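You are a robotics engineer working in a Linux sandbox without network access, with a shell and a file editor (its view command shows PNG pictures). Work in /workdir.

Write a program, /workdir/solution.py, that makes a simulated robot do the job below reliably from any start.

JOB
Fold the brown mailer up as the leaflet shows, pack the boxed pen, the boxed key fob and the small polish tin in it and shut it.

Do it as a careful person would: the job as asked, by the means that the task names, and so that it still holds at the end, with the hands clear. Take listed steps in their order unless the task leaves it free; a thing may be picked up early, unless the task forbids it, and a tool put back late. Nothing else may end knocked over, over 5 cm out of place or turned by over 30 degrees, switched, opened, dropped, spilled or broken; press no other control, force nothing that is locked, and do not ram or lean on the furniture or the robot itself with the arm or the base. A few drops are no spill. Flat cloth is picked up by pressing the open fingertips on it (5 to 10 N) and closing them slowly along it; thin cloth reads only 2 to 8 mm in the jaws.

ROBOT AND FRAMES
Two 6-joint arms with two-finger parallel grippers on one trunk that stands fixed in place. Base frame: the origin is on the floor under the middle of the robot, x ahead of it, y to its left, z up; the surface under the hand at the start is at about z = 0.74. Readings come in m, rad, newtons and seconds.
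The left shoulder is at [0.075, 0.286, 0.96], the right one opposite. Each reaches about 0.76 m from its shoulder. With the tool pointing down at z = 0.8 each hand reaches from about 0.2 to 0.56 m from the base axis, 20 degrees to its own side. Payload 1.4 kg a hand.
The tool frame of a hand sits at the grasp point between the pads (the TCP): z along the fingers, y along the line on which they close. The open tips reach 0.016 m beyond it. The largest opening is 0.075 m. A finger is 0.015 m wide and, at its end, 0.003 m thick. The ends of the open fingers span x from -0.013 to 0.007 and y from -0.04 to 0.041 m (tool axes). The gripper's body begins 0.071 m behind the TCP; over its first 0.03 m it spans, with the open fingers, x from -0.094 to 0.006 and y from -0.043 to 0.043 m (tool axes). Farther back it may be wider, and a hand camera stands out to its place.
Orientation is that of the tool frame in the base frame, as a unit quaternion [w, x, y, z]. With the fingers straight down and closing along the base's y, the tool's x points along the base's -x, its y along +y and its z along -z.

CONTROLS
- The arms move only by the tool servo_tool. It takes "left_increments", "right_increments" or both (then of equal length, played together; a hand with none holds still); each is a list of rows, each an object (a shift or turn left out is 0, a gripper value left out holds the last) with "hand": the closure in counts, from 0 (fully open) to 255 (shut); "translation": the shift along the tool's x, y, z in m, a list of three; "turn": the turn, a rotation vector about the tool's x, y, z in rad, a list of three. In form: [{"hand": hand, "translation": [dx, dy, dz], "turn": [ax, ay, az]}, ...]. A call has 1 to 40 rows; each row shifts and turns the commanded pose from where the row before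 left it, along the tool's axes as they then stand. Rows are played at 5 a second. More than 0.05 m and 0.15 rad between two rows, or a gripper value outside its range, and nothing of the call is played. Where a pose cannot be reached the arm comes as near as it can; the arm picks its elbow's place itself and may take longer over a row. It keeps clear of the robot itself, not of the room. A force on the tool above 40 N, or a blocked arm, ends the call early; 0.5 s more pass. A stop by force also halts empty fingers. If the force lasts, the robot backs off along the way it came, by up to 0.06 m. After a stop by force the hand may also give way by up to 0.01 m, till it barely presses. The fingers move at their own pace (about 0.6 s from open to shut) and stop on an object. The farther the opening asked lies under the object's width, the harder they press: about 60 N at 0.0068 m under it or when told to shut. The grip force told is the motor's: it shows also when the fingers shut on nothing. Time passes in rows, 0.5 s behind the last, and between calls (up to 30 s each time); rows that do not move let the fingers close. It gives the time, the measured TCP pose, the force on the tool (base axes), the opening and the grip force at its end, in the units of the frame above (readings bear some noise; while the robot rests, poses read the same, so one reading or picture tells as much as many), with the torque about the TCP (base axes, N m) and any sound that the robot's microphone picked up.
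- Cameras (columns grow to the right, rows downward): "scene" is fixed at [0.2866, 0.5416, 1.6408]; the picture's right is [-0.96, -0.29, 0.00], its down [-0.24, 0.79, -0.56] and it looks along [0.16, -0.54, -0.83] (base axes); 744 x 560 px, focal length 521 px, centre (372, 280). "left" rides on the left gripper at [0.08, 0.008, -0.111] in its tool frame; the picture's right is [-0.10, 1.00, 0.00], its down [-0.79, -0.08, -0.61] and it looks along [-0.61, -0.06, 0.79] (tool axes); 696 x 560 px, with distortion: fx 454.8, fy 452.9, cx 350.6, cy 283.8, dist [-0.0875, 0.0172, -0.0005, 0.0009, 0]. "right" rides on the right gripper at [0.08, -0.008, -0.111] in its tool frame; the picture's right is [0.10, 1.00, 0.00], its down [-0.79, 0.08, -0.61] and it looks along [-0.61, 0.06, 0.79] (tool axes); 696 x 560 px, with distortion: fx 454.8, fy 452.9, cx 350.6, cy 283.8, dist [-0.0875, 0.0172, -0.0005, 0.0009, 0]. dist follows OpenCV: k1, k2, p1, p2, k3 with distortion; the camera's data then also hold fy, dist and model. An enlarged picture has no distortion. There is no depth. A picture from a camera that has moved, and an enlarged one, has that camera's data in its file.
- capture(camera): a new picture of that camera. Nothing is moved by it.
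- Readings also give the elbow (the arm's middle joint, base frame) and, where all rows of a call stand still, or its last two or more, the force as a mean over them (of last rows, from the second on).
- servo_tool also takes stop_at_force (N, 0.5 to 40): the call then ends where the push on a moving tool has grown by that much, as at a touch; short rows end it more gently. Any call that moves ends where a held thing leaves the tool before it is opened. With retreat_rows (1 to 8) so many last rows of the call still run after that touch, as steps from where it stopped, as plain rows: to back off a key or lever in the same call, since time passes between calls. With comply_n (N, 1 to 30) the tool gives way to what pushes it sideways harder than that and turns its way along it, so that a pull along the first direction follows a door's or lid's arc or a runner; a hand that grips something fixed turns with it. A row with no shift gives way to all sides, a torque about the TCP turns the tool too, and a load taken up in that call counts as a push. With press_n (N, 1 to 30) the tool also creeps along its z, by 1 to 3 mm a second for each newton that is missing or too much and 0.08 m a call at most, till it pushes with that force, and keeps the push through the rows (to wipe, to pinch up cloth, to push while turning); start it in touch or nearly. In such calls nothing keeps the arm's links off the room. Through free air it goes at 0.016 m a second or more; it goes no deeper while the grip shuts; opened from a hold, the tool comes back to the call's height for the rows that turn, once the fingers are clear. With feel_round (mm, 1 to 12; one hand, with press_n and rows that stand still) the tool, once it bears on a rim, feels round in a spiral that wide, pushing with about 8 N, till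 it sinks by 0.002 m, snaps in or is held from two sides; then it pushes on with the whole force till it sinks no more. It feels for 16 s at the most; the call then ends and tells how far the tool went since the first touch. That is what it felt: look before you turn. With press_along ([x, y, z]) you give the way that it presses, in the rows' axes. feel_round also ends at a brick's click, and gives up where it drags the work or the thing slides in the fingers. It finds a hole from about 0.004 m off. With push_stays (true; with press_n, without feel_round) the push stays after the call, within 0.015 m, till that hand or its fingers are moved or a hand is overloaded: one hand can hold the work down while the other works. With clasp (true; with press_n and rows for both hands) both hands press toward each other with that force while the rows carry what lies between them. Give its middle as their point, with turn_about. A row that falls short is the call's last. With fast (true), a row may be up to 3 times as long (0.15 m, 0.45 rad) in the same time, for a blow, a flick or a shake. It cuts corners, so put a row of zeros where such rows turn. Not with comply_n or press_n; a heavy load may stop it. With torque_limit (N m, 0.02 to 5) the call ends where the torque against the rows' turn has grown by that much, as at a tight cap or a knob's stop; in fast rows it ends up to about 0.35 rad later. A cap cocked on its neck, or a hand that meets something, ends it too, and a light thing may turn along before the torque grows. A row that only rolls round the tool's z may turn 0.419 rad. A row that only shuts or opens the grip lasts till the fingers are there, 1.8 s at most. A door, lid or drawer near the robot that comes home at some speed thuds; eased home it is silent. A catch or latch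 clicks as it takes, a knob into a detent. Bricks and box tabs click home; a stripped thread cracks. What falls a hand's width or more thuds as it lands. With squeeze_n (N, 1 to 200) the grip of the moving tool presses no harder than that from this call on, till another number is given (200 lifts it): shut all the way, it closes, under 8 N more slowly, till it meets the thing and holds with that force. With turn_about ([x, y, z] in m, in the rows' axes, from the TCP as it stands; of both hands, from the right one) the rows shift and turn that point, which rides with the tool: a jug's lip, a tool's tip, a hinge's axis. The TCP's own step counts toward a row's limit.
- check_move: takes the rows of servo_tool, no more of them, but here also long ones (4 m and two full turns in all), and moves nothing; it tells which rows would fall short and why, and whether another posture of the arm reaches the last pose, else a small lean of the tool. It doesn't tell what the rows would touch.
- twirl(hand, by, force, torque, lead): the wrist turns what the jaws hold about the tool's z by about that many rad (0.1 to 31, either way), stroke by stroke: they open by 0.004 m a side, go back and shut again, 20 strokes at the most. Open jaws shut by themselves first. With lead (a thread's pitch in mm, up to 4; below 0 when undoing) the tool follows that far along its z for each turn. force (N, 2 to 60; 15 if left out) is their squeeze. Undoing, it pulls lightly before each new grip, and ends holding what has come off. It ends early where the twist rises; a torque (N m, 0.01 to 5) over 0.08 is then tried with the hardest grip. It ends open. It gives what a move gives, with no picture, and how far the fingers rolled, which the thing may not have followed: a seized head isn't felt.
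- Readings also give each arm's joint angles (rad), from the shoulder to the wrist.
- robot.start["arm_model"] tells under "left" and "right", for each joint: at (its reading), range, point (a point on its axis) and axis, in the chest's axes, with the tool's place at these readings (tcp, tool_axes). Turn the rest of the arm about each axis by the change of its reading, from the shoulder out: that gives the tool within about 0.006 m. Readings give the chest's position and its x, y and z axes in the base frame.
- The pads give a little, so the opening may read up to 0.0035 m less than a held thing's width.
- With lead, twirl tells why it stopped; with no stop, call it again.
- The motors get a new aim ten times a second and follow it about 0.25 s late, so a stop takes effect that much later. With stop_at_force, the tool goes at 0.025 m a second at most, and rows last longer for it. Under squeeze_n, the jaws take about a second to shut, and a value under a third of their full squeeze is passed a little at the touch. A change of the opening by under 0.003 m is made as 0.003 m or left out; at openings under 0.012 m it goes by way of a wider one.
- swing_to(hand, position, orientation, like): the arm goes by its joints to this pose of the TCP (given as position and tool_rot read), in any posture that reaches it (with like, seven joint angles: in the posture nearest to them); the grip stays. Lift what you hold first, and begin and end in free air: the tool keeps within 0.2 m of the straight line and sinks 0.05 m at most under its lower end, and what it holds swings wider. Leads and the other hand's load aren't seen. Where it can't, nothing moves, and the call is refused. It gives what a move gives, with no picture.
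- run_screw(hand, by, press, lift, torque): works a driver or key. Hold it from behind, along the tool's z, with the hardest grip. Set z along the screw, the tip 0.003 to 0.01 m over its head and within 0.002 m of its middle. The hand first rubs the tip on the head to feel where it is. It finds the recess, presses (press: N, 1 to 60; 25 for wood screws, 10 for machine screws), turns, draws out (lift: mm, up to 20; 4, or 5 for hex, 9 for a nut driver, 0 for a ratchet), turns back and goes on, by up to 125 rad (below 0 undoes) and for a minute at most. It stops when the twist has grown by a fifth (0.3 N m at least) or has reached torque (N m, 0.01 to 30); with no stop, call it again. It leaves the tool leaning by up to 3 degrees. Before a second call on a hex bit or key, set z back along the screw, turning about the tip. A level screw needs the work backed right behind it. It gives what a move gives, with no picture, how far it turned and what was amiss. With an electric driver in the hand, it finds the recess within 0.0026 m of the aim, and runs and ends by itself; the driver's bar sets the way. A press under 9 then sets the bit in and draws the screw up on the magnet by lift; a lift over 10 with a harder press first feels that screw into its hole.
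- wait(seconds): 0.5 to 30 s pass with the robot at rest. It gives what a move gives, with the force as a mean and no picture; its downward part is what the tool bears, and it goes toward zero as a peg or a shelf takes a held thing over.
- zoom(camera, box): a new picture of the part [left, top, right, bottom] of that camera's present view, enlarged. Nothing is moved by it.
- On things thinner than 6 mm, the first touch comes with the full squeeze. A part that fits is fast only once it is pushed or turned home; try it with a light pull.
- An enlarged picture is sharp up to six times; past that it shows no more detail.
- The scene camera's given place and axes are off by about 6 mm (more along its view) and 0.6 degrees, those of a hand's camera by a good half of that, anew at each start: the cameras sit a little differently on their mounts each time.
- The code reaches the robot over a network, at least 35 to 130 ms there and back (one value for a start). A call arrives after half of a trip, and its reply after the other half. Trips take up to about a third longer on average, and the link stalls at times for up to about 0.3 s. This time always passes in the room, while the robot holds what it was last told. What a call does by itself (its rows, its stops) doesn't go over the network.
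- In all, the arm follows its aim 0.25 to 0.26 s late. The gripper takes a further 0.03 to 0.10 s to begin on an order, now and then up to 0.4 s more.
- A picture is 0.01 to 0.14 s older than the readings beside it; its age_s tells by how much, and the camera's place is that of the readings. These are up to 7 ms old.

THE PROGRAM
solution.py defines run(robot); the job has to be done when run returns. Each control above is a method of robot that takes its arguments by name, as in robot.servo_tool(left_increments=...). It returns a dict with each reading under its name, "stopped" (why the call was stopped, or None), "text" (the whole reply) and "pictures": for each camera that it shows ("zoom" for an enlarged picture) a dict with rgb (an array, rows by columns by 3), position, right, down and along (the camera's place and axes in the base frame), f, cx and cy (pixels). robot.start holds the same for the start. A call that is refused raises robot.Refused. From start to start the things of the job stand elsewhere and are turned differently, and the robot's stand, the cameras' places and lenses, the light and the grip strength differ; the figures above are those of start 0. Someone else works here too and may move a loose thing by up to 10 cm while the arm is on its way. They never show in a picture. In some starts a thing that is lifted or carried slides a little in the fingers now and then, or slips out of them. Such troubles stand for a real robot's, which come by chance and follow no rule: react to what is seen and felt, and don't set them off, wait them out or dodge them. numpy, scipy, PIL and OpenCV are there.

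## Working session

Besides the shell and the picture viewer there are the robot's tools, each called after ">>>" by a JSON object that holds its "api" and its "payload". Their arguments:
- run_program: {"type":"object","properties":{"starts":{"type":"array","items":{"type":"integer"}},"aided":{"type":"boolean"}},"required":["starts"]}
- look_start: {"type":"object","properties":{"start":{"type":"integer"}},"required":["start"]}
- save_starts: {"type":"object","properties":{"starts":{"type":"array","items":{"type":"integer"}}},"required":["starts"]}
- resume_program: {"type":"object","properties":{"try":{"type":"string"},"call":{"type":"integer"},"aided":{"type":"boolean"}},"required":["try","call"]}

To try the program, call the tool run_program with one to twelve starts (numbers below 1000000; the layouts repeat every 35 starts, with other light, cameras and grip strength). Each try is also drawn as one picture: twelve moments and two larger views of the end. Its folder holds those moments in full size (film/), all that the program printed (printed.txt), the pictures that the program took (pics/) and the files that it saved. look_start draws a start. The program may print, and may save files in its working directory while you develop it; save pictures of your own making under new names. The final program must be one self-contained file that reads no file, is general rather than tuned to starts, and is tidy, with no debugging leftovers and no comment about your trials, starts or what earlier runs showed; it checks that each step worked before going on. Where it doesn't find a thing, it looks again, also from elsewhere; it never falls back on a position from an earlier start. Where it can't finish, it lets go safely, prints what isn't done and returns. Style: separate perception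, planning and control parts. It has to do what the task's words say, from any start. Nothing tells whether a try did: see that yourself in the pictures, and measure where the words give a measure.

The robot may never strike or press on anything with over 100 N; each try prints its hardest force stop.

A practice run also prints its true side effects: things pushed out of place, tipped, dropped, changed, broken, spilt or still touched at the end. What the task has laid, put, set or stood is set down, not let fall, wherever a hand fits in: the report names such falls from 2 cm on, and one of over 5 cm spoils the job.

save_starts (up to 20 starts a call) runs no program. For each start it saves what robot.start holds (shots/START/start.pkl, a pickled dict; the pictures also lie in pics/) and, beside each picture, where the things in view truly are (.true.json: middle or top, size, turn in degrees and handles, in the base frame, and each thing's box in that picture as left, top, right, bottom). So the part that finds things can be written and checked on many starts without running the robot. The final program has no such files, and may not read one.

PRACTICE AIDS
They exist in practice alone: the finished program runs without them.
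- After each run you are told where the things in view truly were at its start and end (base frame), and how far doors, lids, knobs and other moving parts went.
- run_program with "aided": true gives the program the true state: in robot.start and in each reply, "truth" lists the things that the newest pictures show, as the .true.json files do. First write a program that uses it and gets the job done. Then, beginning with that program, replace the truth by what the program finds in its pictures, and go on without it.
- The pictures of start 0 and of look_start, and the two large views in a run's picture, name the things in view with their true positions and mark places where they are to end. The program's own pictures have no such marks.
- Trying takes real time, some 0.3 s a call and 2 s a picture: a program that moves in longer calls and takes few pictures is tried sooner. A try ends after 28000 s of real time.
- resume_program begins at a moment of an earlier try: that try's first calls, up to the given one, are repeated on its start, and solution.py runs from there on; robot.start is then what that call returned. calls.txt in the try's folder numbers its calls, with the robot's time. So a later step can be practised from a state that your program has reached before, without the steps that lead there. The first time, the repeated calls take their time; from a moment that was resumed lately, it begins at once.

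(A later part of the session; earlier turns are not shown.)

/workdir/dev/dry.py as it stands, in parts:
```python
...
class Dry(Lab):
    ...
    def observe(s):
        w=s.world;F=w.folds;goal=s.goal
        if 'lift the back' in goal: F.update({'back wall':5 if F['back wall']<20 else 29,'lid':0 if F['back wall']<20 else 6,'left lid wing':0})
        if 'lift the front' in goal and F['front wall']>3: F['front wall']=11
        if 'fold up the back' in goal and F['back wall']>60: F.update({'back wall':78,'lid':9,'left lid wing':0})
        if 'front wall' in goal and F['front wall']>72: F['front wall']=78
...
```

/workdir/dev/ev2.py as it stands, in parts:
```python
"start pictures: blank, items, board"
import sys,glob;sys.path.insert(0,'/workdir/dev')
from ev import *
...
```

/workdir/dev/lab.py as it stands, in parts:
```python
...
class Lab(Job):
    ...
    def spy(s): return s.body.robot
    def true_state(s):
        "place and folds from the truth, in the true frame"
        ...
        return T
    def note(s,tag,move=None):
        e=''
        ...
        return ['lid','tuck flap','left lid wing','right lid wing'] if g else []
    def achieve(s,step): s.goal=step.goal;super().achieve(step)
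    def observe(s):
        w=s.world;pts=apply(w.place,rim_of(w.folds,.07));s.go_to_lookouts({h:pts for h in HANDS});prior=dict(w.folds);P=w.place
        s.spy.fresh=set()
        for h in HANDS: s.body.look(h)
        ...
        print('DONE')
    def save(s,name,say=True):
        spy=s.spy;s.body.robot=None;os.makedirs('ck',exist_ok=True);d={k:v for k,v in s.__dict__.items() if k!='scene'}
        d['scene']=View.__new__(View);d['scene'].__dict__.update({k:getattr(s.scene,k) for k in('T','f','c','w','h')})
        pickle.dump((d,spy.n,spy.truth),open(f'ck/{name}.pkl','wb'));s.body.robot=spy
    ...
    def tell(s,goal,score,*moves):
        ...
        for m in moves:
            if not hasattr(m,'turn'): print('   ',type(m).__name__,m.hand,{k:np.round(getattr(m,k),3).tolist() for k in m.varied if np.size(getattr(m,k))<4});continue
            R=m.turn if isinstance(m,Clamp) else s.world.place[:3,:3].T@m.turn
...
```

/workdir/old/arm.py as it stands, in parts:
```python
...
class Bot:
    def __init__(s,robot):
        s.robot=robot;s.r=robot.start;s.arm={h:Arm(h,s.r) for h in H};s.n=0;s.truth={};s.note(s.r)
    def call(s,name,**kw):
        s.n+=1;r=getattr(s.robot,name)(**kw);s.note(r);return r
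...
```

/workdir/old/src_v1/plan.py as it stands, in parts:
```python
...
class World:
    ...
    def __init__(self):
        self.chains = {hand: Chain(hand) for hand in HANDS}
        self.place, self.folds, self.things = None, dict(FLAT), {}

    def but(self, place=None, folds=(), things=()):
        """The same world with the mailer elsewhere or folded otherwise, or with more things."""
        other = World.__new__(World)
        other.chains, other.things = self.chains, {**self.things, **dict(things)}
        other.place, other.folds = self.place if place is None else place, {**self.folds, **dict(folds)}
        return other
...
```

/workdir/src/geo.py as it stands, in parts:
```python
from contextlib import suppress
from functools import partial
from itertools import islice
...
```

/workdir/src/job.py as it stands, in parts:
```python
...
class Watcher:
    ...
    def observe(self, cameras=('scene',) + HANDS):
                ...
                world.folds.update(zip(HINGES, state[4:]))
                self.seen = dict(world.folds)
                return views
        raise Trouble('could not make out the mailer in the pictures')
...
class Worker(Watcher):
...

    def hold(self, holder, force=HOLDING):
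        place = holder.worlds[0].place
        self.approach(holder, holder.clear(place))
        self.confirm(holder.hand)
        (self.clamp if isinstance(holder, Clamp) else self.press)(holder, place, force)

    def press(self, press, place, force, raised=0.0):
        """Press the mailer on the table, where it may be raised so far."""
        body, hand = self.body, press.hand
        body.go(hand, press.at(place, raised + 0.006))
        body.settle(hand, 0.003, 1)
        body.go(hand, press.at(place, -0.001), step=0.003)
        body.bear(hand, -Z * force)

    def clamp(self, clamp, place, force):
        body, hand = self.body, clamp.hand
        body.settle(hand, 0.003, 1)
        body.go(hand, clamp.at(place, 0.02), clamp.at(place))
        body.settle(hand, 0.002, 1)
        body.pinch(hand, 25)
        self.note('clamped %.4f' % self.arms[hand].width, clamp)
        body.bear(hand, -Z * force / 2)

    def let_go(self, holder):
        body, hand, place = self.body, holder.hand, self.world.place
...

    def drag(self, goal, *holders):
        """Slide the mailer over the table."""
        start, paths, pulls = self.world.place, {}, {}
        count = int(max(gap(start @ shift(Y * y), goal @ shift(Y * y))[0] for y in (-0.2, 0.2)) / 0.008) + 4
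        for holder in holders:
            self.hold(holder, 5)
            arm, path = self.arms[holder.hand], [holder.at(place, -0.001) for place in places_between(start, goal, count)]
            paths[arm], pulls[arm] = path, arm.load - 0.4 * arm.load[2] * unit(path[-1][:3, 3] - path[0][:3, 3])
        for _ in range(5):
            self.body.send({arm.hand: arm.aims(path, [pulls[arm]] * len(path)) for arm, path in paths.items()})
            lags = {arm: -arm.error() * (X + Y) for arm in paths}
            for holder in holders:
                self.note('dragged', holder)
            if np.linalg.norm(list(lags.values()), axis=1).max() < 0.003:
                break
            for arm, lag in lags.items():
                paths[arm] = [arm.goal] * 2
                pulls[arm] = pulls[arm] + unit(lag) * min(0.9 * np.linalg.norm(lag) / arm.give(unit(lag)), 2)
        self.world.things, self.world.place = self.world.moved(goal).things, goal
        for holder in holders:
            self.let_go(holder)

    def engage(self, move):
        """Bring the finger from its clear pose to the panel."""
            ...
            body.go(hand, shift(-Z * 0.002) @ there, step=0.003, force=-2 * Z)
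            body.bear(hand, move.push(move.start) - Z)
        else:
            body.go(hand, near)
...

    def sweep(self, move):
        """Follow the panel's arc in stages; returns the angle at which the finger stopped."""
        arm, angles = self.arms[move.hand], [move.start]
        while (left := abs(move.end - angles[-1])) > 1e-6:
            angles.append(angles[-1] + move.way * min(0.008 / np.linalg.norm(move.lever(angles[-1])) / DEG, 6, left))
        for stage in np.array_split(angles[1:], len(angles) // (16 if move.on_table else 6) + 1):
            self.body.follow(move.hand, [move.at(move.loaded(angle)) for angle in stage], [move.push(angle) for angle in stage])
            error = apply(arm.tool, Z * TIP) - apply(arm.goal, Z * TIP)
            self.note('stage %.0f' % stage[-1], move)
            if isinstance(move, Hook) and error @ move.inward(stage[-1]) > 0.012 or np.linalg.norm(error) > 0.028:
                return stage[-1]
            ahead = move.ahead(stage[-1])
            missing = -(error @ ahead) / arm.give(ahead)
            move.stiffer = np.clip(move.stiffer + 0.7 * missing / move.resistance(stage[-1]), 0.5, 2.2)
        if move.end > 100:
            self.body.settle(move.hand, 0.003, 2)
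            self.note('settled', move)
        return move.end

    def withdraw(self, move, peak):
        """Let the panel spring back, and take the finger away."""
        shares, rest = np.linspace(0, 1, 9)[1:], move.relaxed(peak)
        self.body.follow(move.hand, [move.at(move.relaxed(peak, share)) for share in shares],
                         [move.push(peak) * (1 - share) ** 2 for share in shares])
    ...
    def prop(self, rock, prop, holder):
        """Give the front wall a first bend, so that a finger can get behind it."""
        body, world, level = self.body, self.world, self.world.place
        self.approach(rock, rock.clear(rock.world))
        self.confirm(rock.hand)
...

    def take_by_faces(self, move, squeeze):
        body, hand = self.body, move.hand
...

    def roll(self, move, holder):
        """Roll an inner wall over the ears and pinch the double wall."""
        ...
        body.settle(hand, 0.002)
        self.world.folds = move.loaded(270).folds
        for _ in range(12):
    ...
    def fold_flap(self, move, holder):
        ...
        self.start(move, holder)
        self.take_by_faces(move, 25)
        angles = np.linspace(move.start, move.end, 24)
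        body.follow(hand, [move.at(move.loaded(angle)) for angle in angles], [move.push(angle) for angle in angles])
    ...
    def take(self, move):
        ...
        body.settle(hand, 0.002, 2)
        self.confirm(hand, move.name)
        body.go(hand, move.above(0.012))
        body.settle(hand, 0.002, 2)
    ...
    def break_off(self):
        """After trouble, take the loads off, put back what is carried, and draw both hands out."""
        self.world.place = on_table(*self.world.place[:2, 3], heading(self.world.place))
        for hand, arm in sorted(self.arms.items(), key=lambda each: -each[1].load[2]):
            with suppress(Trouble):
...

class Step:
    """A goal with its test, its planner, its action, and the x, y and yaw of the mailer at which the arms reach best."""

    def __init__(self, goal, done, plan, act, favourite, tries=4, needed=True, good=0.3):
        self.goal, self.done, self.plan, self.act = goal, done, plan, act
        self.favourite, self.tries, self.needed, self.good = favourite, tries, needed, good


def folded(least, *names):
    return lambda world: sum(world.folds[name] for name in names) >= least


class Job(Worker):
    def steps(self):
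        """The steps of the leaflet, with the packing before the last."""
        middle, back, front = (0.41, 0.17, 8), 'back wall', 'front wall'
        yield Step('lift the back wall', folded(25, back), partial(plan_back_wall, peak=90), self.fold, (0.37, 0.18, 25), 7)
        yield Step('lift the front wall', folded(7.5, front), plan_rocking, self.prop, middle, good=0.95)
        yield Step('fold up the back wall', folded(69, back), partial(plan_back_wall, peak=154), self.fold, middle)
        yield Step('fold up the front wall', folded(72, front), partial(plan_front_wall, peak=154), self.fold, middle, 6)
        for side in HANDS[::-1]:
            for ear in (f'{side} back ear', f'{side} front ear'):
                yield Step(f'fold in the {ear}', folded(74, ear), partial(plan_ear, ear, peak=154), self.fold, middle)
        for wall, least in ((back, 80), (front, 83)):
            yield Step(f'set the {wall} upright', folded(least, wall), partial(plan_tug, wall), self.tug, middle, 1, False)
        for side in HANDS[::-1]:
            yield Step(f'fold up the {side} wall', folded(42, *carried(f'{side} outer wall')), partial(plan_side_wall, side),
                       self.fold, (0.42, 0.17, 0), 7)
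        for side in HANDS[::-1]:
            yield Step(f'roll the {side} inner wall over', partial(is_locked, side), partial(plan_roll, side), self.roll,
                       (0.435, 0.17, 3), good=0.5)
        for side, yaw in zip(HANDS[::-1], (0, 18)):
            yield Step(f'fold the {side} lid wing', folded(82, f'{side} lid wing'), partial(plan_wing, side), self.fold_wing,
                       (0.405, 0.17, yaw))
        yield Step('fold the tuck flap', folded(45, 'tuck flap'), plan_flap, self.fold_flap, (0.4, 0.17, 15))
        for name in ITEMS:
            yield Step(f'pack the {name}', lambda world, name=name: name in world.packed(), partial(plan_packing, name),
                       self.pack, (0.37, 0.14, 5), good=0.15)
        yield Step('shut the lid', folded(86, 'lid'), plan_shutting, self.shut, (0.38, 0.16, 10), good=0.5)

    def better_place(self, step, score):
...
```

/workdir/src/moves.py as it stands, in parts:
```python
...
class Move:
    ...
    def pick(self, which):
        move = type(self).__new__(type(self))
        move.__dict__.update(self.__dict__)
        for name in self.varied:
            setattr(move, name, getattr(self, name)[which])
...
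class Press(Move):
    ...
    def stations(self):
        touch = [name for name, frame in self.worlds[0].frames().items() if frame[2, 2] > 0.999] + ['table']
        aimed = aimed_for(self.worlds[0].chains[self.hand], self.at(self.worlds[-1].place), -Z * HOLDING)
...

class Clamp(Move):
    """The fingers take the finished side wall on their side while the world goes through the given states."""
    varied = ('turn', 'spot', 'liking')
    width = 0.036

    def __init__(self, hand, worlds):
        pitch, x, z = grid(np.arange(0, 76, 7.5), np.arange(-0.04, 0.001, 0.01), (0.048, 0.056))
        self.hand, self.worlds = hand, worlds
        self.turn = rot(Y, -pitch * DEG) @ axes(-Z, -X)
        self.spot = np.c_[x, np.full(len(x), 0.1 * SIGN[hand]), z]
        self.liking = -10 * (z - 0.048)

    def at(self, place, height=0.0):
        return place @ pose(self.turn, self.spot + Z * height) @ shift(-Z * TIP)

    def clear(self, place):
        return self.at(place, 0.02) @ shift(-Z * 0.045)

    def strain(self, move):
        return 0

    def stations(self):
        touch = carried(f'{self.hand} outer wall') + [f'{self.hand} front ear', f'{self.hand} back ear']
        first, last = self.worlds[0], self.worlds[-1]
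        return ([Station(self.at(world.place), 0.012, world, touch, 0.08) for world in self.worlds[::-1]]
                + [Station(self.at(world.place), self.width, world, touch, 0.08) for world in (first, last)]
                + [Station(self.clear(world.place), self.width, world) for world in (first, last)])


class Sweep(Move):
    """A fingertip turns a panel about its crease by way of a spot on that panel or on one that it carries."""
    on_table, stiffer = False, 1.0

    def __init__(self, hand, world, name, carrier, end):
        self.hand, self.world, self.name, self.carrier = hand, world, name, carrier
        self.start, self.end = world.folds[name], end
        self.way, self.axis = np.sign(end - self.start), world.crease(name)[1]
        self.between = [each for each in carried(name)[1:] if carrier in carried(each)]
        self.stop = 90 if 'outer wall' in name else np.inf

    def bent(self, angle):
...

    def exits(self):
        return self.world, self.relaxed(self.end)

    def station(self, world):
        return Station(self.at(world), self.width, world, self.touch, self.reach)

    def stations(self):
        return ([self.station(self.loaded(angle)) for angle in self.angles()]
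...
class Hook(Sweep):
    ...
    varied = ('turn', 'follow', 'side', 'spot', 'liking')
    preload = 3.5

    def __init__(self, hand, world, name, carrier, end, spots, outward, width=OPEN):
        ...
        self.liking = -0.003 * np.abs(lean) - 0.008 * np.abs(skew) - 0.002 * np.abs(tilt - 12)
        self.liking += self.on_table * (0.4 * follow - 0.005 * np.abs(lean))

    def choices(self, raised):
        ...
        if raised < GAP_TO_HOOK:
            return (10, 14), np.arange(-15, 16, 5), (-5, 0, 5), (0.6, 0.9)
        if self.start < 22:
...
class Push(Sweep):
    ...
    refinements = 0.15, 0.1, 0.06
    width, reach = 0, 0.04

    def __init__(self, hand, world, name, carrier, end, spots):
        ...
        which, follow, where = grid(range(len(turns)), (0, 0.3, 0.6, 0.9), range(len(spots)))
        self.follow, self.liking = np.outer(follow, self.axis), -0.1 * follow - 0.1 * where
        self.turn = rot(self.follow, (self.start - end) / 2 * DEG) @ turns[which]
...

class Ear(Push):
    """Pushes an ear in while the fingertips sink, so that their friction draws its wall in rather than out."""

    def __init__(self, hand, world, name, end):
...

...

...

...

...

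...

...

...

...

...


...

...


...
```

View /tmp/m.png

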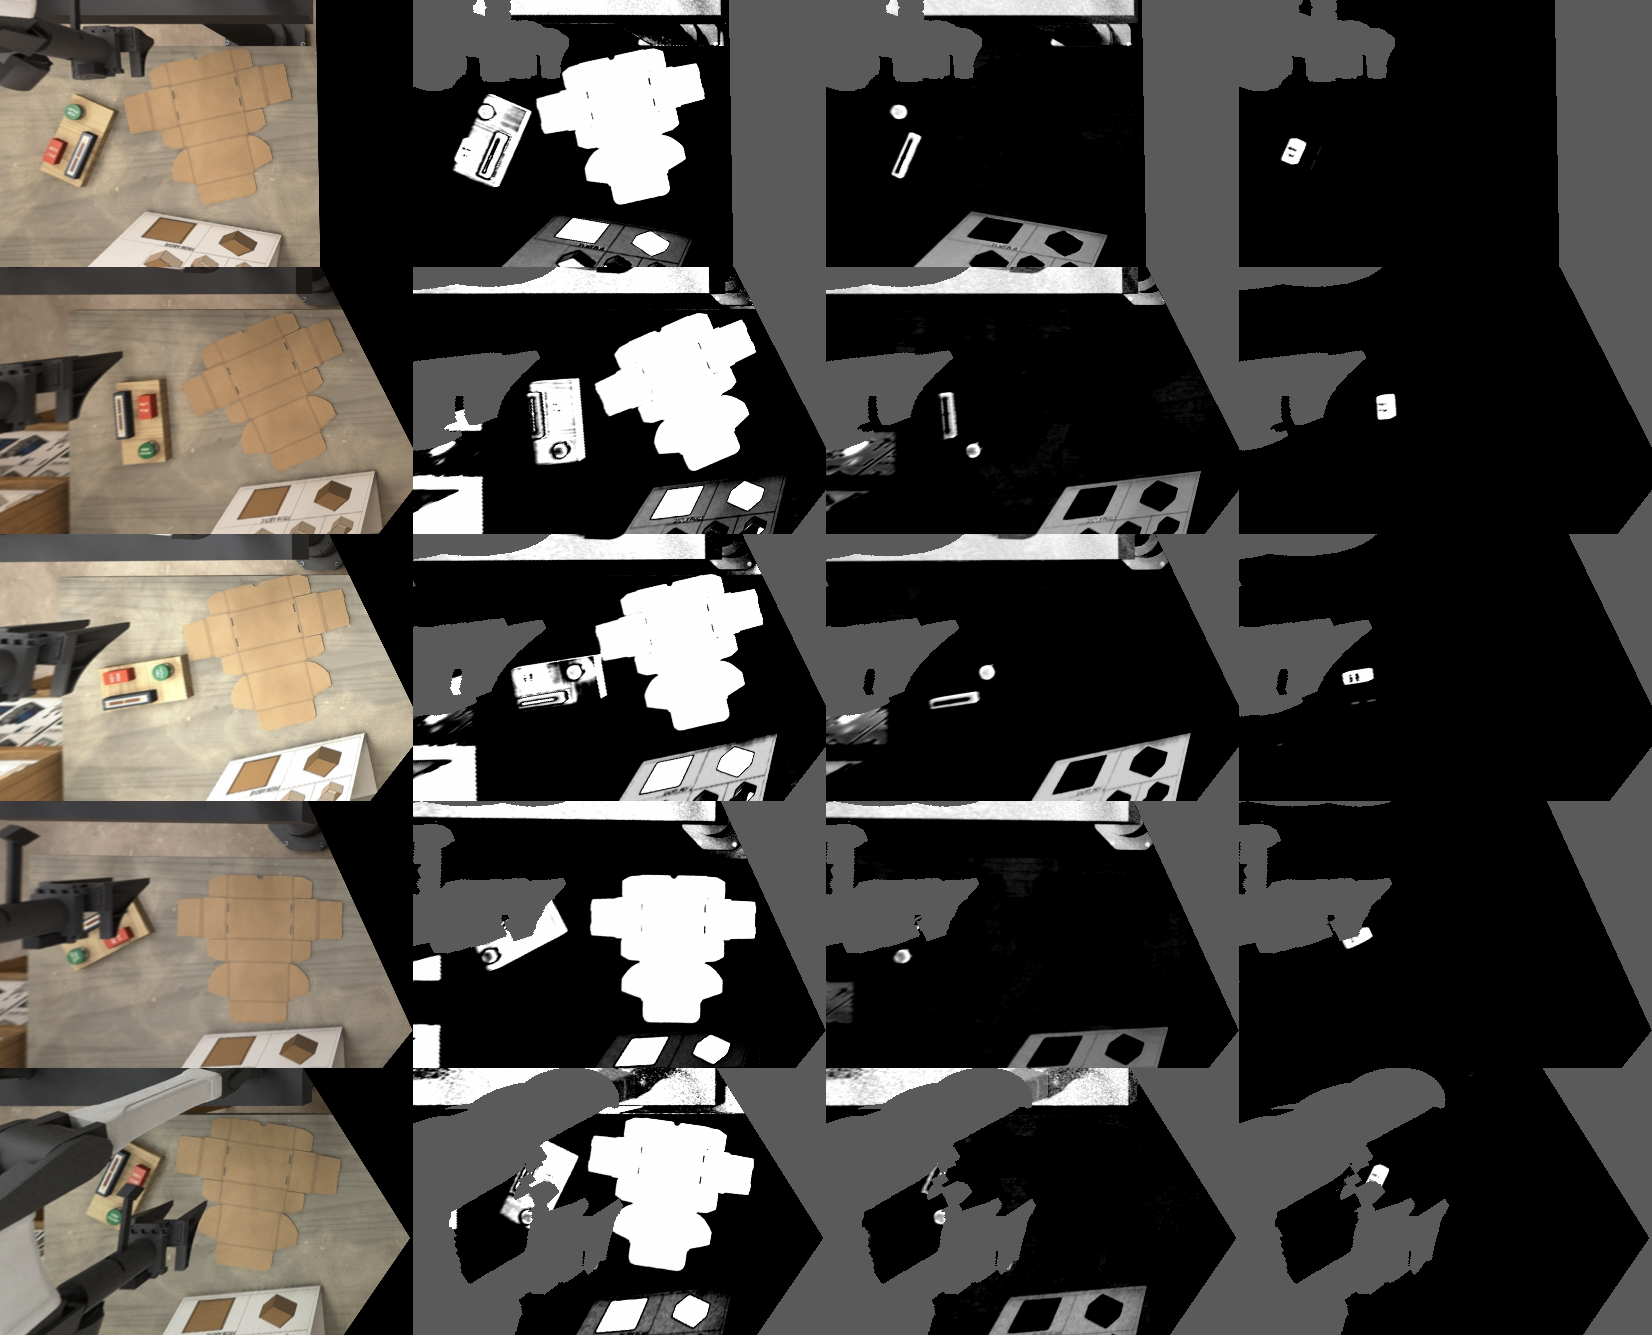

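```bash
cd /workdir; python3 - <<'E'
import sys;sys.path.insert(0,'/workdir/dev')
from ed import *
J='src/job.py';M='src/moves.py';P='src/plan.py';S='src/see.py';C='src/ctl.py'
sub(S,"shape(around) < 0.012]","shape(around) < 0.018]")
sub(S,'''np.clip(1 - np.abs(distance - 0.006) / 0.006, 0, 1)''','''np.interp(distance, (0, 0.014, 0.018), (0, 1, 0))''')
sub(S,"np.float32(inside / inside.sum() - ring / ring.sum())","np.float32(inside / inside.sum() - strictness * ring / ring.sum())")
sub(S,"def best_match(evidence, cells, shape, yaws):","def best_match(evidence, cells, shape, yaws, strictness=1):")
sub(S,'''    """At each cell, from 0 to 1, how much the views show a thing's colours there; and whether any view sees it."""''','''    """At each cell, from 0 to 1, how much the views show a thing's colours there."""''')
sub(S,"    return total / (weights + 1), weights > 1e4","    return (total + 300) / (weights + 2000)")
sub(S,'''0.011))[0]
        evidence *= (cells[..., 0] > STAND_FRONT) * (cells[..., 0] < 0.78)
        score, frame = best_match(evidence, cells, shape, [0] if name == 'tin' else yaws)''','''0.011))
        if name == 'board':
            evidence *= np.min([panel.distance(cells) for key, panel in world.slabs().items() if key in PANELS], 0) > 0.008
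        score, frame = best_match(evidence, cells, shape, [0] if name == 'tin' else yaws, 2 if name == 'pen' else 1.2)''')
sub(S,"TABLE_MIDDLE, TABLE_REACH = (0.48, 0.1), (0.4, 0.62)","TABLE_MIDDLE, TABLE_REACH = (0.48, 0.1), (0.31, 0.55)")
sub(S,"cells_round(TABLE_MIDDLE, TABLE_REACH, 0.006)","cells_round(TABLE_MIDDLE, (0.4, 0.65), 0.006)")

# scoop
sub(M,"    preload = 3.5\n","    preload = 4\n")
sub(M,'''        self.liking += self.on_table * (0.4 * follow - 0.005 * np.abs(lean))
''','''        if self.on_table:
            rise, lead = self.turn[:, 2, 0], self.turn[:, :, 0] @ turned(frame, self.outward)
            self.liking += 0.4 * follow - np.abs(rise) * np.where(np.sign(rise) * lead > 0.07, 1.5, 8)
        self.liking += world.whim(len(tilt))
''')
sub(M,"return (10, 14), np.arange(-15, 16, 5), (-5, 0, 5), (0.6, 0.9)","return (10, 14), np.arange(-15, 16, 5), (-10, -5, 0, 5, 10), (0.6, 0.9)")
sub(P,'''        self.place, self.folds, self.things, self.table_edge = None, dict(FLAT), {}, STAND_FRONT
''','''        self.place, self.folds, self.things = None, dict(FLAT), {}
        self.table_edge, self.attempt = STAND_FRONT, 0

    def whim(self, count):
        """Small random likings, so that what has failed is not tried again in just the same way."""
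        return np.random.default_rng(self.attempt).uniform(-0.06, 0.06, count) * min(self.attempt, 2)
''')
sub(P,'''        other = World.__new__(World)
        other.chains, other.table_edge, other.things = self.chains, self.table_edge, {**self.things, **dict(things)}
        other.place, other.folds = self.place if place is None else place, {**self.folds, **dict(folds)}
''','''        other = copy(self)
        other.place = self.place if place is None else place
        other.folds, other.things = {**self.folds, **dict(folds)}, {**self.things, **dict(things)}
''')
sub('src/geo.py','from functools','from copy import copy\nfrom functools')
sub(M,'''        move = type(self).__new__(type(self))
        move.__dict__.update(self.__dict__)
''','''        move = copy(self)
''')
sub(J,'''            body.bear(hand, move.push(move.start) - Z)
''','''            body.bear(hand, 7 * move.inward(move.start) - 2 * Z)
            body.bear(hand, move.push(move.start) - Z)
''')
sub(M,"        return pressed(hook(30))\n    return pressed(hook(90))","        return top([pressed(hook(45)), pressed(hook(30))] if world.attempt < 2 else [pressed(hook(45))])\n    return pressed(hook(90))")
sub(M,"top([pressed(hook(45)), pressed(hook(30))] if world.attempt < 2 else [pressed(hook(45))])","first_of(pressed(hook(end)) for end in (45, 30))")
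sub(M,'''    plan = pressed(hook(105))
    return plan if plan[0] > 0.3 else top([plan, pressed(hook(76))])
''','''    return first_of(pressed(hook(end)) for end in (105, 76))
''')
sub(M,'''def side_spots(hand):''','''def first_of(plans):
    """The first plan that is good, else the best."""
    found = NO_PLAN
    for plan in plans:
        found = top([found, plan])
        if found[0] > 0.3:
            break
    return found


def side_spots(hand):''')
# sweep
between(J,'    def sweep(self, move):','    def withdraw','''    def sweep(self, move):
        """Follow the panel's arc in stages; returns the angle at which the finger stopped."""
        arm, angles, trim = self.arms[move.hand], [move.start], np.zeros(3)
        pace, stage_rows = (0.012, 16) if move.on_table else (0.008, 6)
        while (left := abs(move.end - angles[-1])) > 1e-6:
            angles.append(angles[-1] + move.way * min(pace / np.linalg.norm(move.lever(angles[-1])) / DEG, 6, left))
        for stage in np.array_split(angles[1:], len(angles) // stage_rows + 1):
            self.body.follow(move.hand, [shift(trim) @ move.at(move.loaded(angle)) for angle in stage],
                             [move.push(angle) for angle in stage])
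            error, ahead = arm.error() + trim, move.ahead(stage[-1])
            self.note('stage %.0f' % stage[-1], move, trim)
            if isinstance(move, Hook) and error @ move.inward(stage[-1]) > 0.012 or np.linalg.norm(error) > 0.028:
                return stage[-1]
            missing = -(error @ ahead) / arm.give(ahead)
            move.stiffer = np.clip(move.stiffer + 0.7 * missing / move.resistance(stage[-1]), move.softest, 2.2)
            if isinstance(move, Push):
                trim = np.clip(trim - 0.7 * (error - ahead * (error @ ahead)), -0.008, 0.008)
        if move.end > 100:
            self.body.settle(move.hand, 0.003, 2)
            self.note('settled', move, trim)
        return move.end

''')
sub(M,"    on_table, stiffer = False, 1.0\n","    on_table, stiffer, softest = False, 1.0, 0.5\n")
sub(M,"    width, reach = 0, 0.04\n","    width, reach, softest = 0, 0.04, 0.2\n")
sub(M,"self.follow, self.liking = np.outer(follow, self.axis), -0.1 * follow - 0.1 * where","self.follow, self.liking = np.outer(follow, self.axis), world.whim(len(which)) - 0.1 * follow - 0.1 * where")
between(M,'class Ear(Push):','class Rock','''class Ear(Push):
    """Pushes an ear in. Late in the push its wall gives way outwards."""

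    def __init__(self, hand, world, name, end):
        self.wall = PANELS[name].parent
        spots = np.array([(0.09, 0.139), (0.096, 0.139)]) * [1 if 'back' in name else -1, SIGN[hand]]
        super().__init__(hand, world, name, name, end, spots)

    def loaded(self, angle):
        upright = self.world.folds[self.wall]
        return self.world.but(folds={self.name: angle, self.wall: np.interp(angle, (100, self.end), (upright, min(upright, 68)))})


''')
between(M,'class Tug(Sweep):','class Roll','')
between(M,'class Clamp(Move):','class Sweep','''class Clamp(Move):
    """The fingers take the finished side wall on their side while the world goes through the given states."""
    varied = ('turn', 'spot', 'liking')
    width, squeeze = 0.036, 25

    def __init__(self, hand, worlds):
        pitch, x, z = grid(np.arange(0, 76, 7.5), np.arange(-0.04, 0.001, 0.01), (0.048, 0.056))
        self.hand, self.worlds = hand, worlds
        self.touch = carried(f'{hand} outer wall') + [f'{hand} front ear', f'{hand} back ear']
        self.turn = rot(Y, -pitch * DEG) @ axes(-Z, -X)
        self.spot = np.c_[x, np.full(len(x), 0.1 * SIGN[hand]), z]
        self.liking = -10 * (z - 0.048)

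    def at(self, place, height=0.0):
        return place @ pose(self.turn, self.spot + Z * height) @ shift(-Z * TIP)

    def clear(self, place):
        return self.at(place, 0.02) @ shift(-Z * 0.045)

    def strain(self, move):
        return 0

    def stations(self):
        first, last = self.worlds[0], self.worlds[-1]
        return ([Station(self.at(world.place), 0.012, world, self.touch, 0.08) for world in self.worlds[::-1]]
                + [Station(self.at(world.place), self.width, world, self.touch, 0.08) for world in (first, last)]
                + [Station(self.clear(world.place), self.width, world) for world in (first, last)])


class FrontClamp(Clamp):
    """The fingers take the front wall and hold it upright."""
    width, squeeze = 0.05, 45

    def __init__(self, hand, worlds):
        lean, facing, y = grid(np.arange(-60, 61, 7.5), (1, -1), (0.035, 0.05, 0.065))
        self.hand, self.worlds, self.touch = hand, worlds, ['front wall']
        self.turn = rot(X, lean * DEG) @ rot(Y, -2 * DEG) @ axes(-Z, facing[:, None] * Y)
        self.spot = np.c_[np.full(len(y), -0.063), y * SIGN[hand], np.full(len(y), 0.046)]
        self.liking = -0.003 * np.abs(lean) - 3 * np.abs(y - 0.05)


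''')
between(M,'def plan_tug(','def plan_side_wall','''def plan_reclining(world):
    return top(clamped(Recline(hand, world, -14)) for hand in HANDS if is_locked(OTHER[hand], world))


''')
between(M,'def plan_roll(','def plan_wing','''def plan_roll(side, world):
    if is_locked(OTHER[side], world):
        return clamped(Roll(side, world))
    roll = Roll(side, world.but(folds={'front wall': 88}))
    plan = best_pair(roll, FrontClamp(OTHER[side], [world] + roll.worlds()))
    return plan if plan[1:] or world.folds['front wall'] < 76 else pressed(Roll(side, world))


''')
sub(M,"        done = self.loaded(270)\n","        done = self.finished()\n")
sub(M,'''    def exits(self):
        return self.world,
''','''    def exits(self):
        return self.world,

    def finished(self):
        """The double wall draws both ears in, and their walls with them."""
        return self.loaded(270).but(folds=dict.fromkeys(['front wall', 'back wall'] + self.touch[3:], 88))
''')
sub(J,"self.world.folds = move.loaded(270).folds","self.world.folds = move.finished().folds")
sub(M,'''    return pressed(hook(90)) if world.folds['back wall'] < 22 else pressed(hook(peak, width=0.032), side_spots('right'))''',
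'''    return pressed(hook(90)) if world.folds['back wall'] < 22 else pressed(hook(peak, width=0.032), side_spots('right', world))''')
sub(M,"side_spots(OTHER[hand])) for","side_spots(OTHER[hand], world)) for")
sub(M,"side_spots(OTHER[side]))","side_spots(OTHER[side], world))")
between(M,'def side_spots(hand):','def pressed','''def lies_flat(side, world):
    return edge_height(world, f'{side} inner wall', (0, 0.249 * SIGN[side])) < 0.005


def side_spots(side, world):
    spots = [(x, y * SIGN[side]) for x in (-0.04, -0.02, 0, 0.02, 0.04) for y in (0.125, 0.145, 0.165)]
    return spots if lies_flat(side, world) else []


''')
sub(M,'''        flat = edge_height(world, f'{hand} inner wall', (0, 0.249 * SIGN[hand])) < 0.004
        spots = [(x, y * SIGN[hand]) for x in (-0.02, 0, 0.03) for y in ((0.07, 0.14, 0.21) if flat else (0.04, 0.08))]
        press = Press(hand, worlds, spots, [-abs(abs(y) - 0.14) - abs(x) for x, y in spots])
''','''        ys = (0.07, 0.14, 0.21) if lies_flat(hand, world) else (0.04, 0.08)
        spots = [(x, y * SIGN[hand]) for x in (-0.02, 0, 0.03) for y in ys]
        press = Press(hand, worlds, spots, [-abs(abs(y) - 0.14) - abs(x) for x, y in spots])
        press.liking -= 3 * np.abs(press.turn[:, 2, 1])
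''')
sub(M,'''        touch = [name for name, frame in self.worlds[0].frames().items() if frame[2, 2] > 0.999] + ['table']''','''        touch = [name for name, frame in self.worlds[0].frames().items() if frame[2, 2] > 0.995] + ['table']''')
between(J,'    def hold(self','    def press(self','''    def hold(self, holder, force=HOLDING):
        """Take hold of the mailer; that sets it level if it was tipped."""
        place = holder.worlds[0].place
        raised = max(apply(self.world.place, holder.spot)[2] - apply(place, holder.spot)[2], 0)
        self.approach(holder, shift(Z * raised) @ holder.clear(place))
        self.confirm(holder.hand)
        (self.clamp if isinstance(holder, Clamp) else self.press)(holder, place, force, raised)
        self.world.place = place

''')
sub(J,"    def press(self, press, place, force, raised=0.0):","    def press(self, press, place, force, raised):")
sub(J,"    def clamp(self, clamp, place, force):","    def clamp(self, clamp, place, force, raised):")
sub(J,"body.go(hand, clamp.at(place, 0.02), clamp.at(place))","body.go(hand, clamp.at(place, 0.02 + raised), clamp.at(place))")
sub(J,"body.pinch(hand, 25)\n        self.note('clamped","body.pinch(hand, clamp.squeeze)\n        self.note('clamped")
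sub(J,'''        self.note('clamped %.4f' % self.arms[hand].width, clamp)
''','''        self.note('clamped %.4f' % self.arms[hand].width, clamp)
        if self.arms[hand].width > 0.016:
            raise Trouble(f'the {hand} fingers did not get round the wall')
''')
between(J,'    def drag(self','    def engage','''    def drag(self, goal, *holders):
        """Slide the mailer over the table, pulling harder as long as the fingers trail."""
        start, paths, pulls, ways = levelled(self.world).place, {}, {}, {}
        for holder in holders:
            self.hold(holder, 6)
            arm = self.arms[holder.hand]
            paths[arm] = [holder.at(place, -0.001) for place in places_between(start, goal, int(displacement(start, goal) / 0.007) + 4)]
            ways[arm] = unit(paths[arm][-1][:3, 3] - paths[arm][0][:3, 3])
            pulls[arm] = arm.load - 0.4 * arm.load[2] * ways[arm]
        for _ in range(4):
            self.body.send({arm.hand: arm.aims(path, [pulls[arm]] * len(path)) for arm, path in paths.items()})
            lags = {arm: max(-arm.error() @ way, 0) for arm, way in ways.items()}
            for holder in holders:
                self.note('dragged', holder)
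            if max(lags.values()) < 0.004:
                break
            for arm, way in ways.items():
                paths[arm], pulls[arm] = [arm.goal] * 2, pulls[arm] + way * min(0.5 * lags[arm] / arm.give(way), 1.2)
        self.world.things, self.world.place = self.world.moved(goal).things, goal
        for holder in holders:
            self.let_go(holder)

''')
sub(J,"        body, world, level = self.body, self.world, self.world.place\n","        body, world, level = self.body, self.world, rock.world.place\n")
between(J,'    def take_by_faces','    def roll(self','')
sub(J,"        self.take_by_faces(move, 25)\n","""        body.settle(hand, 0.003, 1)
        body.go(hand, move.at(move.world))
        body.pinch(hand, 25)
        self.note('grasp %.4f' % self.arms[hand].width, move)
""")
sub(J,"        self.world.place = on_table(*self.world.place[:2, 3], heading(self.world.place))\n","        self.world.place = levelled(self.world).place\n")
sub(J,"        self.confirm(hand, move.name)\n","""        if self.spot_item(hand, move.name) > 0.004:
            raise Trouble(f'the {move.name} has moved')
""")
between(J,'class Step:',None,'''class Step:
    """A goal with its test, its planner, its action, and the x, y and yaw of the mailer at which the arms reach best.

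    Its needs are steps that are seen to before each try. A step that is not vital is given up without complaint."""

    def __init__(self, goal, done, plan, act, favourite=(0.41, 0.17, 8), tries=4, good=0.3, needs=(), vital=True):
        self.goal, self.done, self.plan, self.act, self.favourite = goal, done, plan, act, favourite
        self.tries, self.good, self.needs, self.vital = tries, good, needs, vital


def folded(least, *names):
    return lambda world: sum(world.folds[name] for name in names) >= least


class Job(Worker):
    def wall_step(self, wall, least, peak, **options):
        plan = plan_back_wall if wall == 'back wall' else plan_front_wall
        return Step(f'fold up the {wall}', folded(least, wall), partial(plan, peak=peak), self.fold, **options)

    def upright(self, wall, least):
        return self.wall_step(wall, least, 91, tries=2, vital=False)

    def steps(self):
        """The steps of the leaflet, with the packing before the last."""
        back, front, sides = 'back wall', 'front wall', HANDS[::-1]
        yield self.wall_step(back, 25, 90, favourite=(0.37, 0.18, 25), tries=8)
        yield Step('lift the front wall', folded(7.5, front), plan_rocking, self.prop, tries=5, good=0.95)
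        yield self.wall_step(back, 67, 154)
        yield self.wall_step(front, 70, 154, tries=6)
        for side in sides:
            for wall in (back, front):
                ear = f'{side} {wall.split()[0]} ear'
                yield Step(f'fold in the {ear}', folded(66, ear), partial(plan_ear, ear, peak=154), self.fold,
                           needs=[self.upright(wall, 62)])
        for side in sides:
            yield Step(f'fold up the {side} wall', folded(42, *carried(f'{side} outer wall')), partial(plan_side_wall, side),
                       self.fold, (0.42, 0.17, 0), 8, needs=[self.upright(back, 62), self.upright(front, 62)])
        reclining = Step('bend the lid back', lambda world: world.folds['lid'] < 3, plan_reclining, self.fold, tries=2, vital=False)
        for side, needs in zip(sides, ([self.upright(back, 75)], [reclining])):
            yield Step(f'roll the {side} inner wall over', partial(is_locked, side), partial(plan_roll, side), self.roll,
                       (0.435, 0.17, 3), good=0.5, needs=needs)
        for side, yaw in zip(sides, (0, 18)):
            yield Step(f'fold the {side} lid wing', folded(82, f'{side} lid wing'), partial(plan_wing, side), self.fold_wing,
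                       (0.405, 0.17, yaw))
        yield Step('fold the tuck flap', folded(45, 'tuck flap'), plan_flap, self.fold_flap, (0.4, 0.17, 15))
        for name in ITEMS:
            yield Step(f'pack the {name}', lambda world, name=name: name in world.packed(), partial(plan_packing, name),
                       self.pack, (0.37, 0.14, 5), 6, good=0.15)
        yield Step('shut the lid', folded(86, 'lid'), plan_shutting, self.shut, (0.38, 0.16, 10), good=0.5)

    def better_place(self, step, world, score):
        """A place at which the step goes better than with that score, and the holds for sliding the mailer there."""
        found = None
        for count, place in enumerate(islice(places_near(world, step.favourite), 40)):
            if found and (score >= step.good or count > 10):
                break
            there = step.plan(world.moved(place))[0]
            self.note('  place %s %.2f' % (np.r_[place[:2, 3] * 100, heading(place) / DEG], there))
            if there > score + 0.1 and (holders := plan_drag(world, place)[1:]):
                score, found = there, (place, *holders)
        return found

    def achieve(self, step):
        """Work towards a goal until the pictures show that it is met."""
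        tries, drags, mishaps = 0, 0, []
        while not step.done(self.world):
            if tries == step.tries or len(mishaps) > 6:
                if step.vital:
                    raise Trouble(f'could not {step.goal}' + ''.join(f'; {mishap}' for mishap in mishaps[-1:]))
                return
            for need in step.needs:
                self.achieve(need)
            world = levelled(self.world)
            world.attempt = tries + len(mishaps)
            score, *moves = step.plan(world)
            self.tell(step.goal, score, *moves)
            wanting = score < step.good and drags < 2 * step.vital or not moves and drags < 5
            drag = self.better_place(step, world, score) if wanting else None
            try:
                if drag:
                    drags += 1
                    self.tell('drag', 0, *drag[1:])
                    self.drag(*drag)
                elif moves:
                    tries += 1
                    step.act(*moves)
                else:
                    tries += 1
                    raise Trouble('the arms find no way')
            except Trouble as mishap:
                self.note('TROUBLE %s' % mishap)
                mishaps.append(mishap)
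                self.break_off()
            self.observe()
            if step.act == self.pack:
                self.find_items()
''')
L='dev/lab.py'
between(L,"    def note(s,tag,move=None):","    def save(s","""    def note(s,tag,move=None,trim=0):
        e=''
        if move is not None:
            a=s.arms[move.hand];e=s.world.place[:3,:3].T@(a.error()+trim)*1e3
            e='%s F%s k%.1f'%(e,s.world.place[:3,:3].T@a.felt(),getattr(move,'stiffer',0));t=s.spy.truth
            e+=' '+show({n:t[n]['now'] for n in PANELS if n in s.spy.fresh and (n in carried(getattr(move,'name',0) if getattr(move,'name',0) in PANELS else 'lid') or n in('front wall','back wall'))})
        print(' ',tag,s.spy.n,'%.0fs'%s.spy.clock,e)
    def record(s,tag,*cams,fit=None,state=None):
        r=dict(tag=tag,n=s.spy.n,pics={c:packed_pic(s.spy.pics[c]) for c in cams},prior=(s.world.place,dict(s.world.folds),{k:v.frame for k,v in s.world.things.items()}),tints=dict(s.tints),seen=s.seen,state=state,
               arms={h:dict(joints=a.joints,tool=a.tool,mount=a.mount,width=a.width,spheres=arm_spheres(a.chain,a.joints,a.width)) for h,a in s.arms.items()},D=s.D,scene_fix=s.scene_fix,truth={k:s.spy.truth[k] for k in s.spy.fresh})
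        os.makedirs('looks',exist_ok=True);pickle.dump(r,open('looks/%04d_%s.pkl'%(s.spy.n,tag),'wb'))
        if fit:
            F=dict(zip(HINGES,state[4:]));P=frames_of(state)[0];t=r['truth'];e=show({n:t[n]['now']+.01 for n in HINGES if n in t and abs(t[n]['now']-F[n])>4})
            print('LOOK' if tag=='look' else '  confirm',s.spy.n,'%.0fs'%s.spy.clock,'sh%.2f n%d d%.0f'%(fit.share,fit.found,1e3*displacement(P,s.world.place)),*([xyz(P),'r%.0f'%state[3],show(F),'| true',e,'| real %.0f cpu %.0f'%(time.time()-T0,time.process_time())] if tag=='look' else []))
    def achieve(s,step):
        if not step.done(s.world): s.save('%04d'%s.spy.n,False)
        super().achieve(step)
    def observe(s,*a):
        super().observe(*a);s.save('%04d'%s.spy.n,False)
    def work(s):
        for k,step in enumerate(s.steps()):
            if k>=s.k: s.k=k;s.achieve(step)
        for h in HANDS: s.park(h)
        print('DONE')
""")
sub(L,"for k in('T','f','c','w','h')","for k in('pose','focal','centre','size')")
sub(L,"if not hasattr(m,'turn')","if not hasattr(m,'turn') or not hasattr(m,'spot')")
sub(L,"    def achieve(s,step):\n        if not step.done(s.world): s.save('%04d'%s.spy.n,False)\n        super().achieve(step)\n","    def find_items(s):\n        super().find_items();s.save('%04d'%s.spy.n,False);print('ITEMS',*['%s %s'%(k,xyz(v.frame)) for k,v in s.world.things.items() if k!='leaflet'],s.world.packed())\n")
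between(L,"    def true_state(s):","    def note(s,tag","    def __init__(s,robot):\n        super().__init__(robot);s.body.robot=Spy(robot);JOBS.append(s)\n")
sub(J,"self.seen = dict(world.folds)\n                return views","self.seen = dict(world.folds)\n                return")
sub('dev/dry.py',"def note(s,tag,move=None):","def spot_item(s,*a): return 0\n    def find_items(s): pass\n    def note(s,tag,move=None,trim=0):")
sub('dev/dry.py',"    def observe(s):\n","    def achieve(s,step):\n        g=s.goal;s.goal=step.goal+(' lift' if step.tries==8 and 'back' in step.goal else '');super().achieve(step);s.goal=g\n    def observe(s):\n")
sub('dev/dry.py',"if 'lift the back' in goal: F.update({'back wall':5 if F['back wall']<20 else 29,","if 'wall lift' in goal: F.update({'back wall':5 if F['back wall']<20 else 29,")
sub('dev/dry.py',"if 'fold up the back' in goal and F['back wall']>60: F.update({'back wall':78,'lid':9,'left lid wing':0})","if goal=='fold up the back wall' and F['back wall']>60: F.update({'back wall':78,'lid':9,'left lid wing':0})")
E
python3 dev/ev2.py | cut -c1-110 | awk '{$2=$3=$4=$5=$6="";print}'
```

```text
0      ok1 | pen 0.20 - | fob 0.60 8 3 | tin 0.89 3 0 | board 0.49 9 -4 0.4 0.7
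1      ok1 | pen 0.43 5 -1 | fob 0.93 5 -1 | tin 0.11 - | board 0.48 7 -3 0.4 0.6
2      ok1 | pen 0.25 - | fob 0.72 13 5 | tin 0.08 - | board 0.36 20 -4 0.4 0.6
3      ok1 | pen 0.79 4 -0 | fob 0.86 3 1 | tin 0.94 4 0 | board 0.84 2 1 0.4 0.6
4      ok1 | pen 0.62 3 0 | fob 0.74 7 2 | tin 0.85 3 0 | board 0.54 6 0 0.4 0.6
5      ok1 | pen 0.72 4 -1 | fob 0.77 4 -4 | tin 0.86 3 0 | board 0.57 5 1 0.4 0.6
6      ok1 | pen 0.37 4 -1 | fob 0.64 3 2 | tin 0.96 5 0 | board 0.55 3 -1 0.4 0.6
7      ok1 | pen 0.72 2 0 | fob 0.26 - | tin 0.49 6 0 | board 0.55 3 -1 0.4 0.6
8      ok1 | pen 0.59 3 0 | fob 0.90 3 2 | tin 0.84 1 0 | board 0.77 5 -1 0.4 0.6
9      ok1 | pen 0.44 3 -3 | fob 0.89 3 -1 | tin 0.92 3 0 | board 0.77 1 -1 0.4 0.6
10      ok1 | pen 0.59 2 0 | fob 0.77 4 2 | tin 0.93 2 0 | board 0.55 6 2 0.4 0.6
11      ok1 | pen 0.07 - | fob 0.69 10 -10 | tin 0.76 6 0 | board 0.44 8 -2 0.4 0.6
12      ok1 | pen 0.23 - | fob 0.45 19 -81 | tin 0.96 5 0 | board 0.41 7 -7 0.4 0.6
13      ok1 | pen 0.26 - | fob 0.27 - | tin 0.08 - | board 0.41 639 -61 0.4 0.7
14      ok1 | pen 0.64 2 -0 | fob 0.86 4 -0 | tin 0.12 - | board 0.58 7 -0 0.4 0.6
15      ok1 | pen 0.22 - | fob 0.10 - | tin 0.09 - | board 0.35 529 37 0.4 0.6
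16      ok1 | pen 0.43 3 1 | fob 0.71 6 -6 | tin 0.92 3 0 | board 0.64 11 -2 0.4 0.6
17      ok1 | pen 0.22 - | fob 0.07 - | tin 0.07 - | board 0.34 532 -42 0.4 0.6
18      ok1 | pen 0.24 - | fob 0.47 13 -1 | tin 0.95 1 0 | board 0.49 17 -8 0.4 0.6
19      ok1 | pen 0.60 3 1 | fob 0.92 4 1 | tin 0.96 3 0 | board 0.81 3 1 0.4 0.5
20      ok1 | pen 0.62 3 0 | fob 0.81 3 0 | tin 0.82 4 0 | board 0.70 2 -1 0.4 0.6
21      ok1 | pen 0.36 611 -33 | fob 0.68 9 7 | tin 0.91 3 0 | board 0.44 16 -3 0.4 0.6
22      ok1 | pen 0.58 3 -1 | fob 0.94 3 -1 | tin 0.95 3 0 | board 0.79 4 -1 0.4 0.6
```

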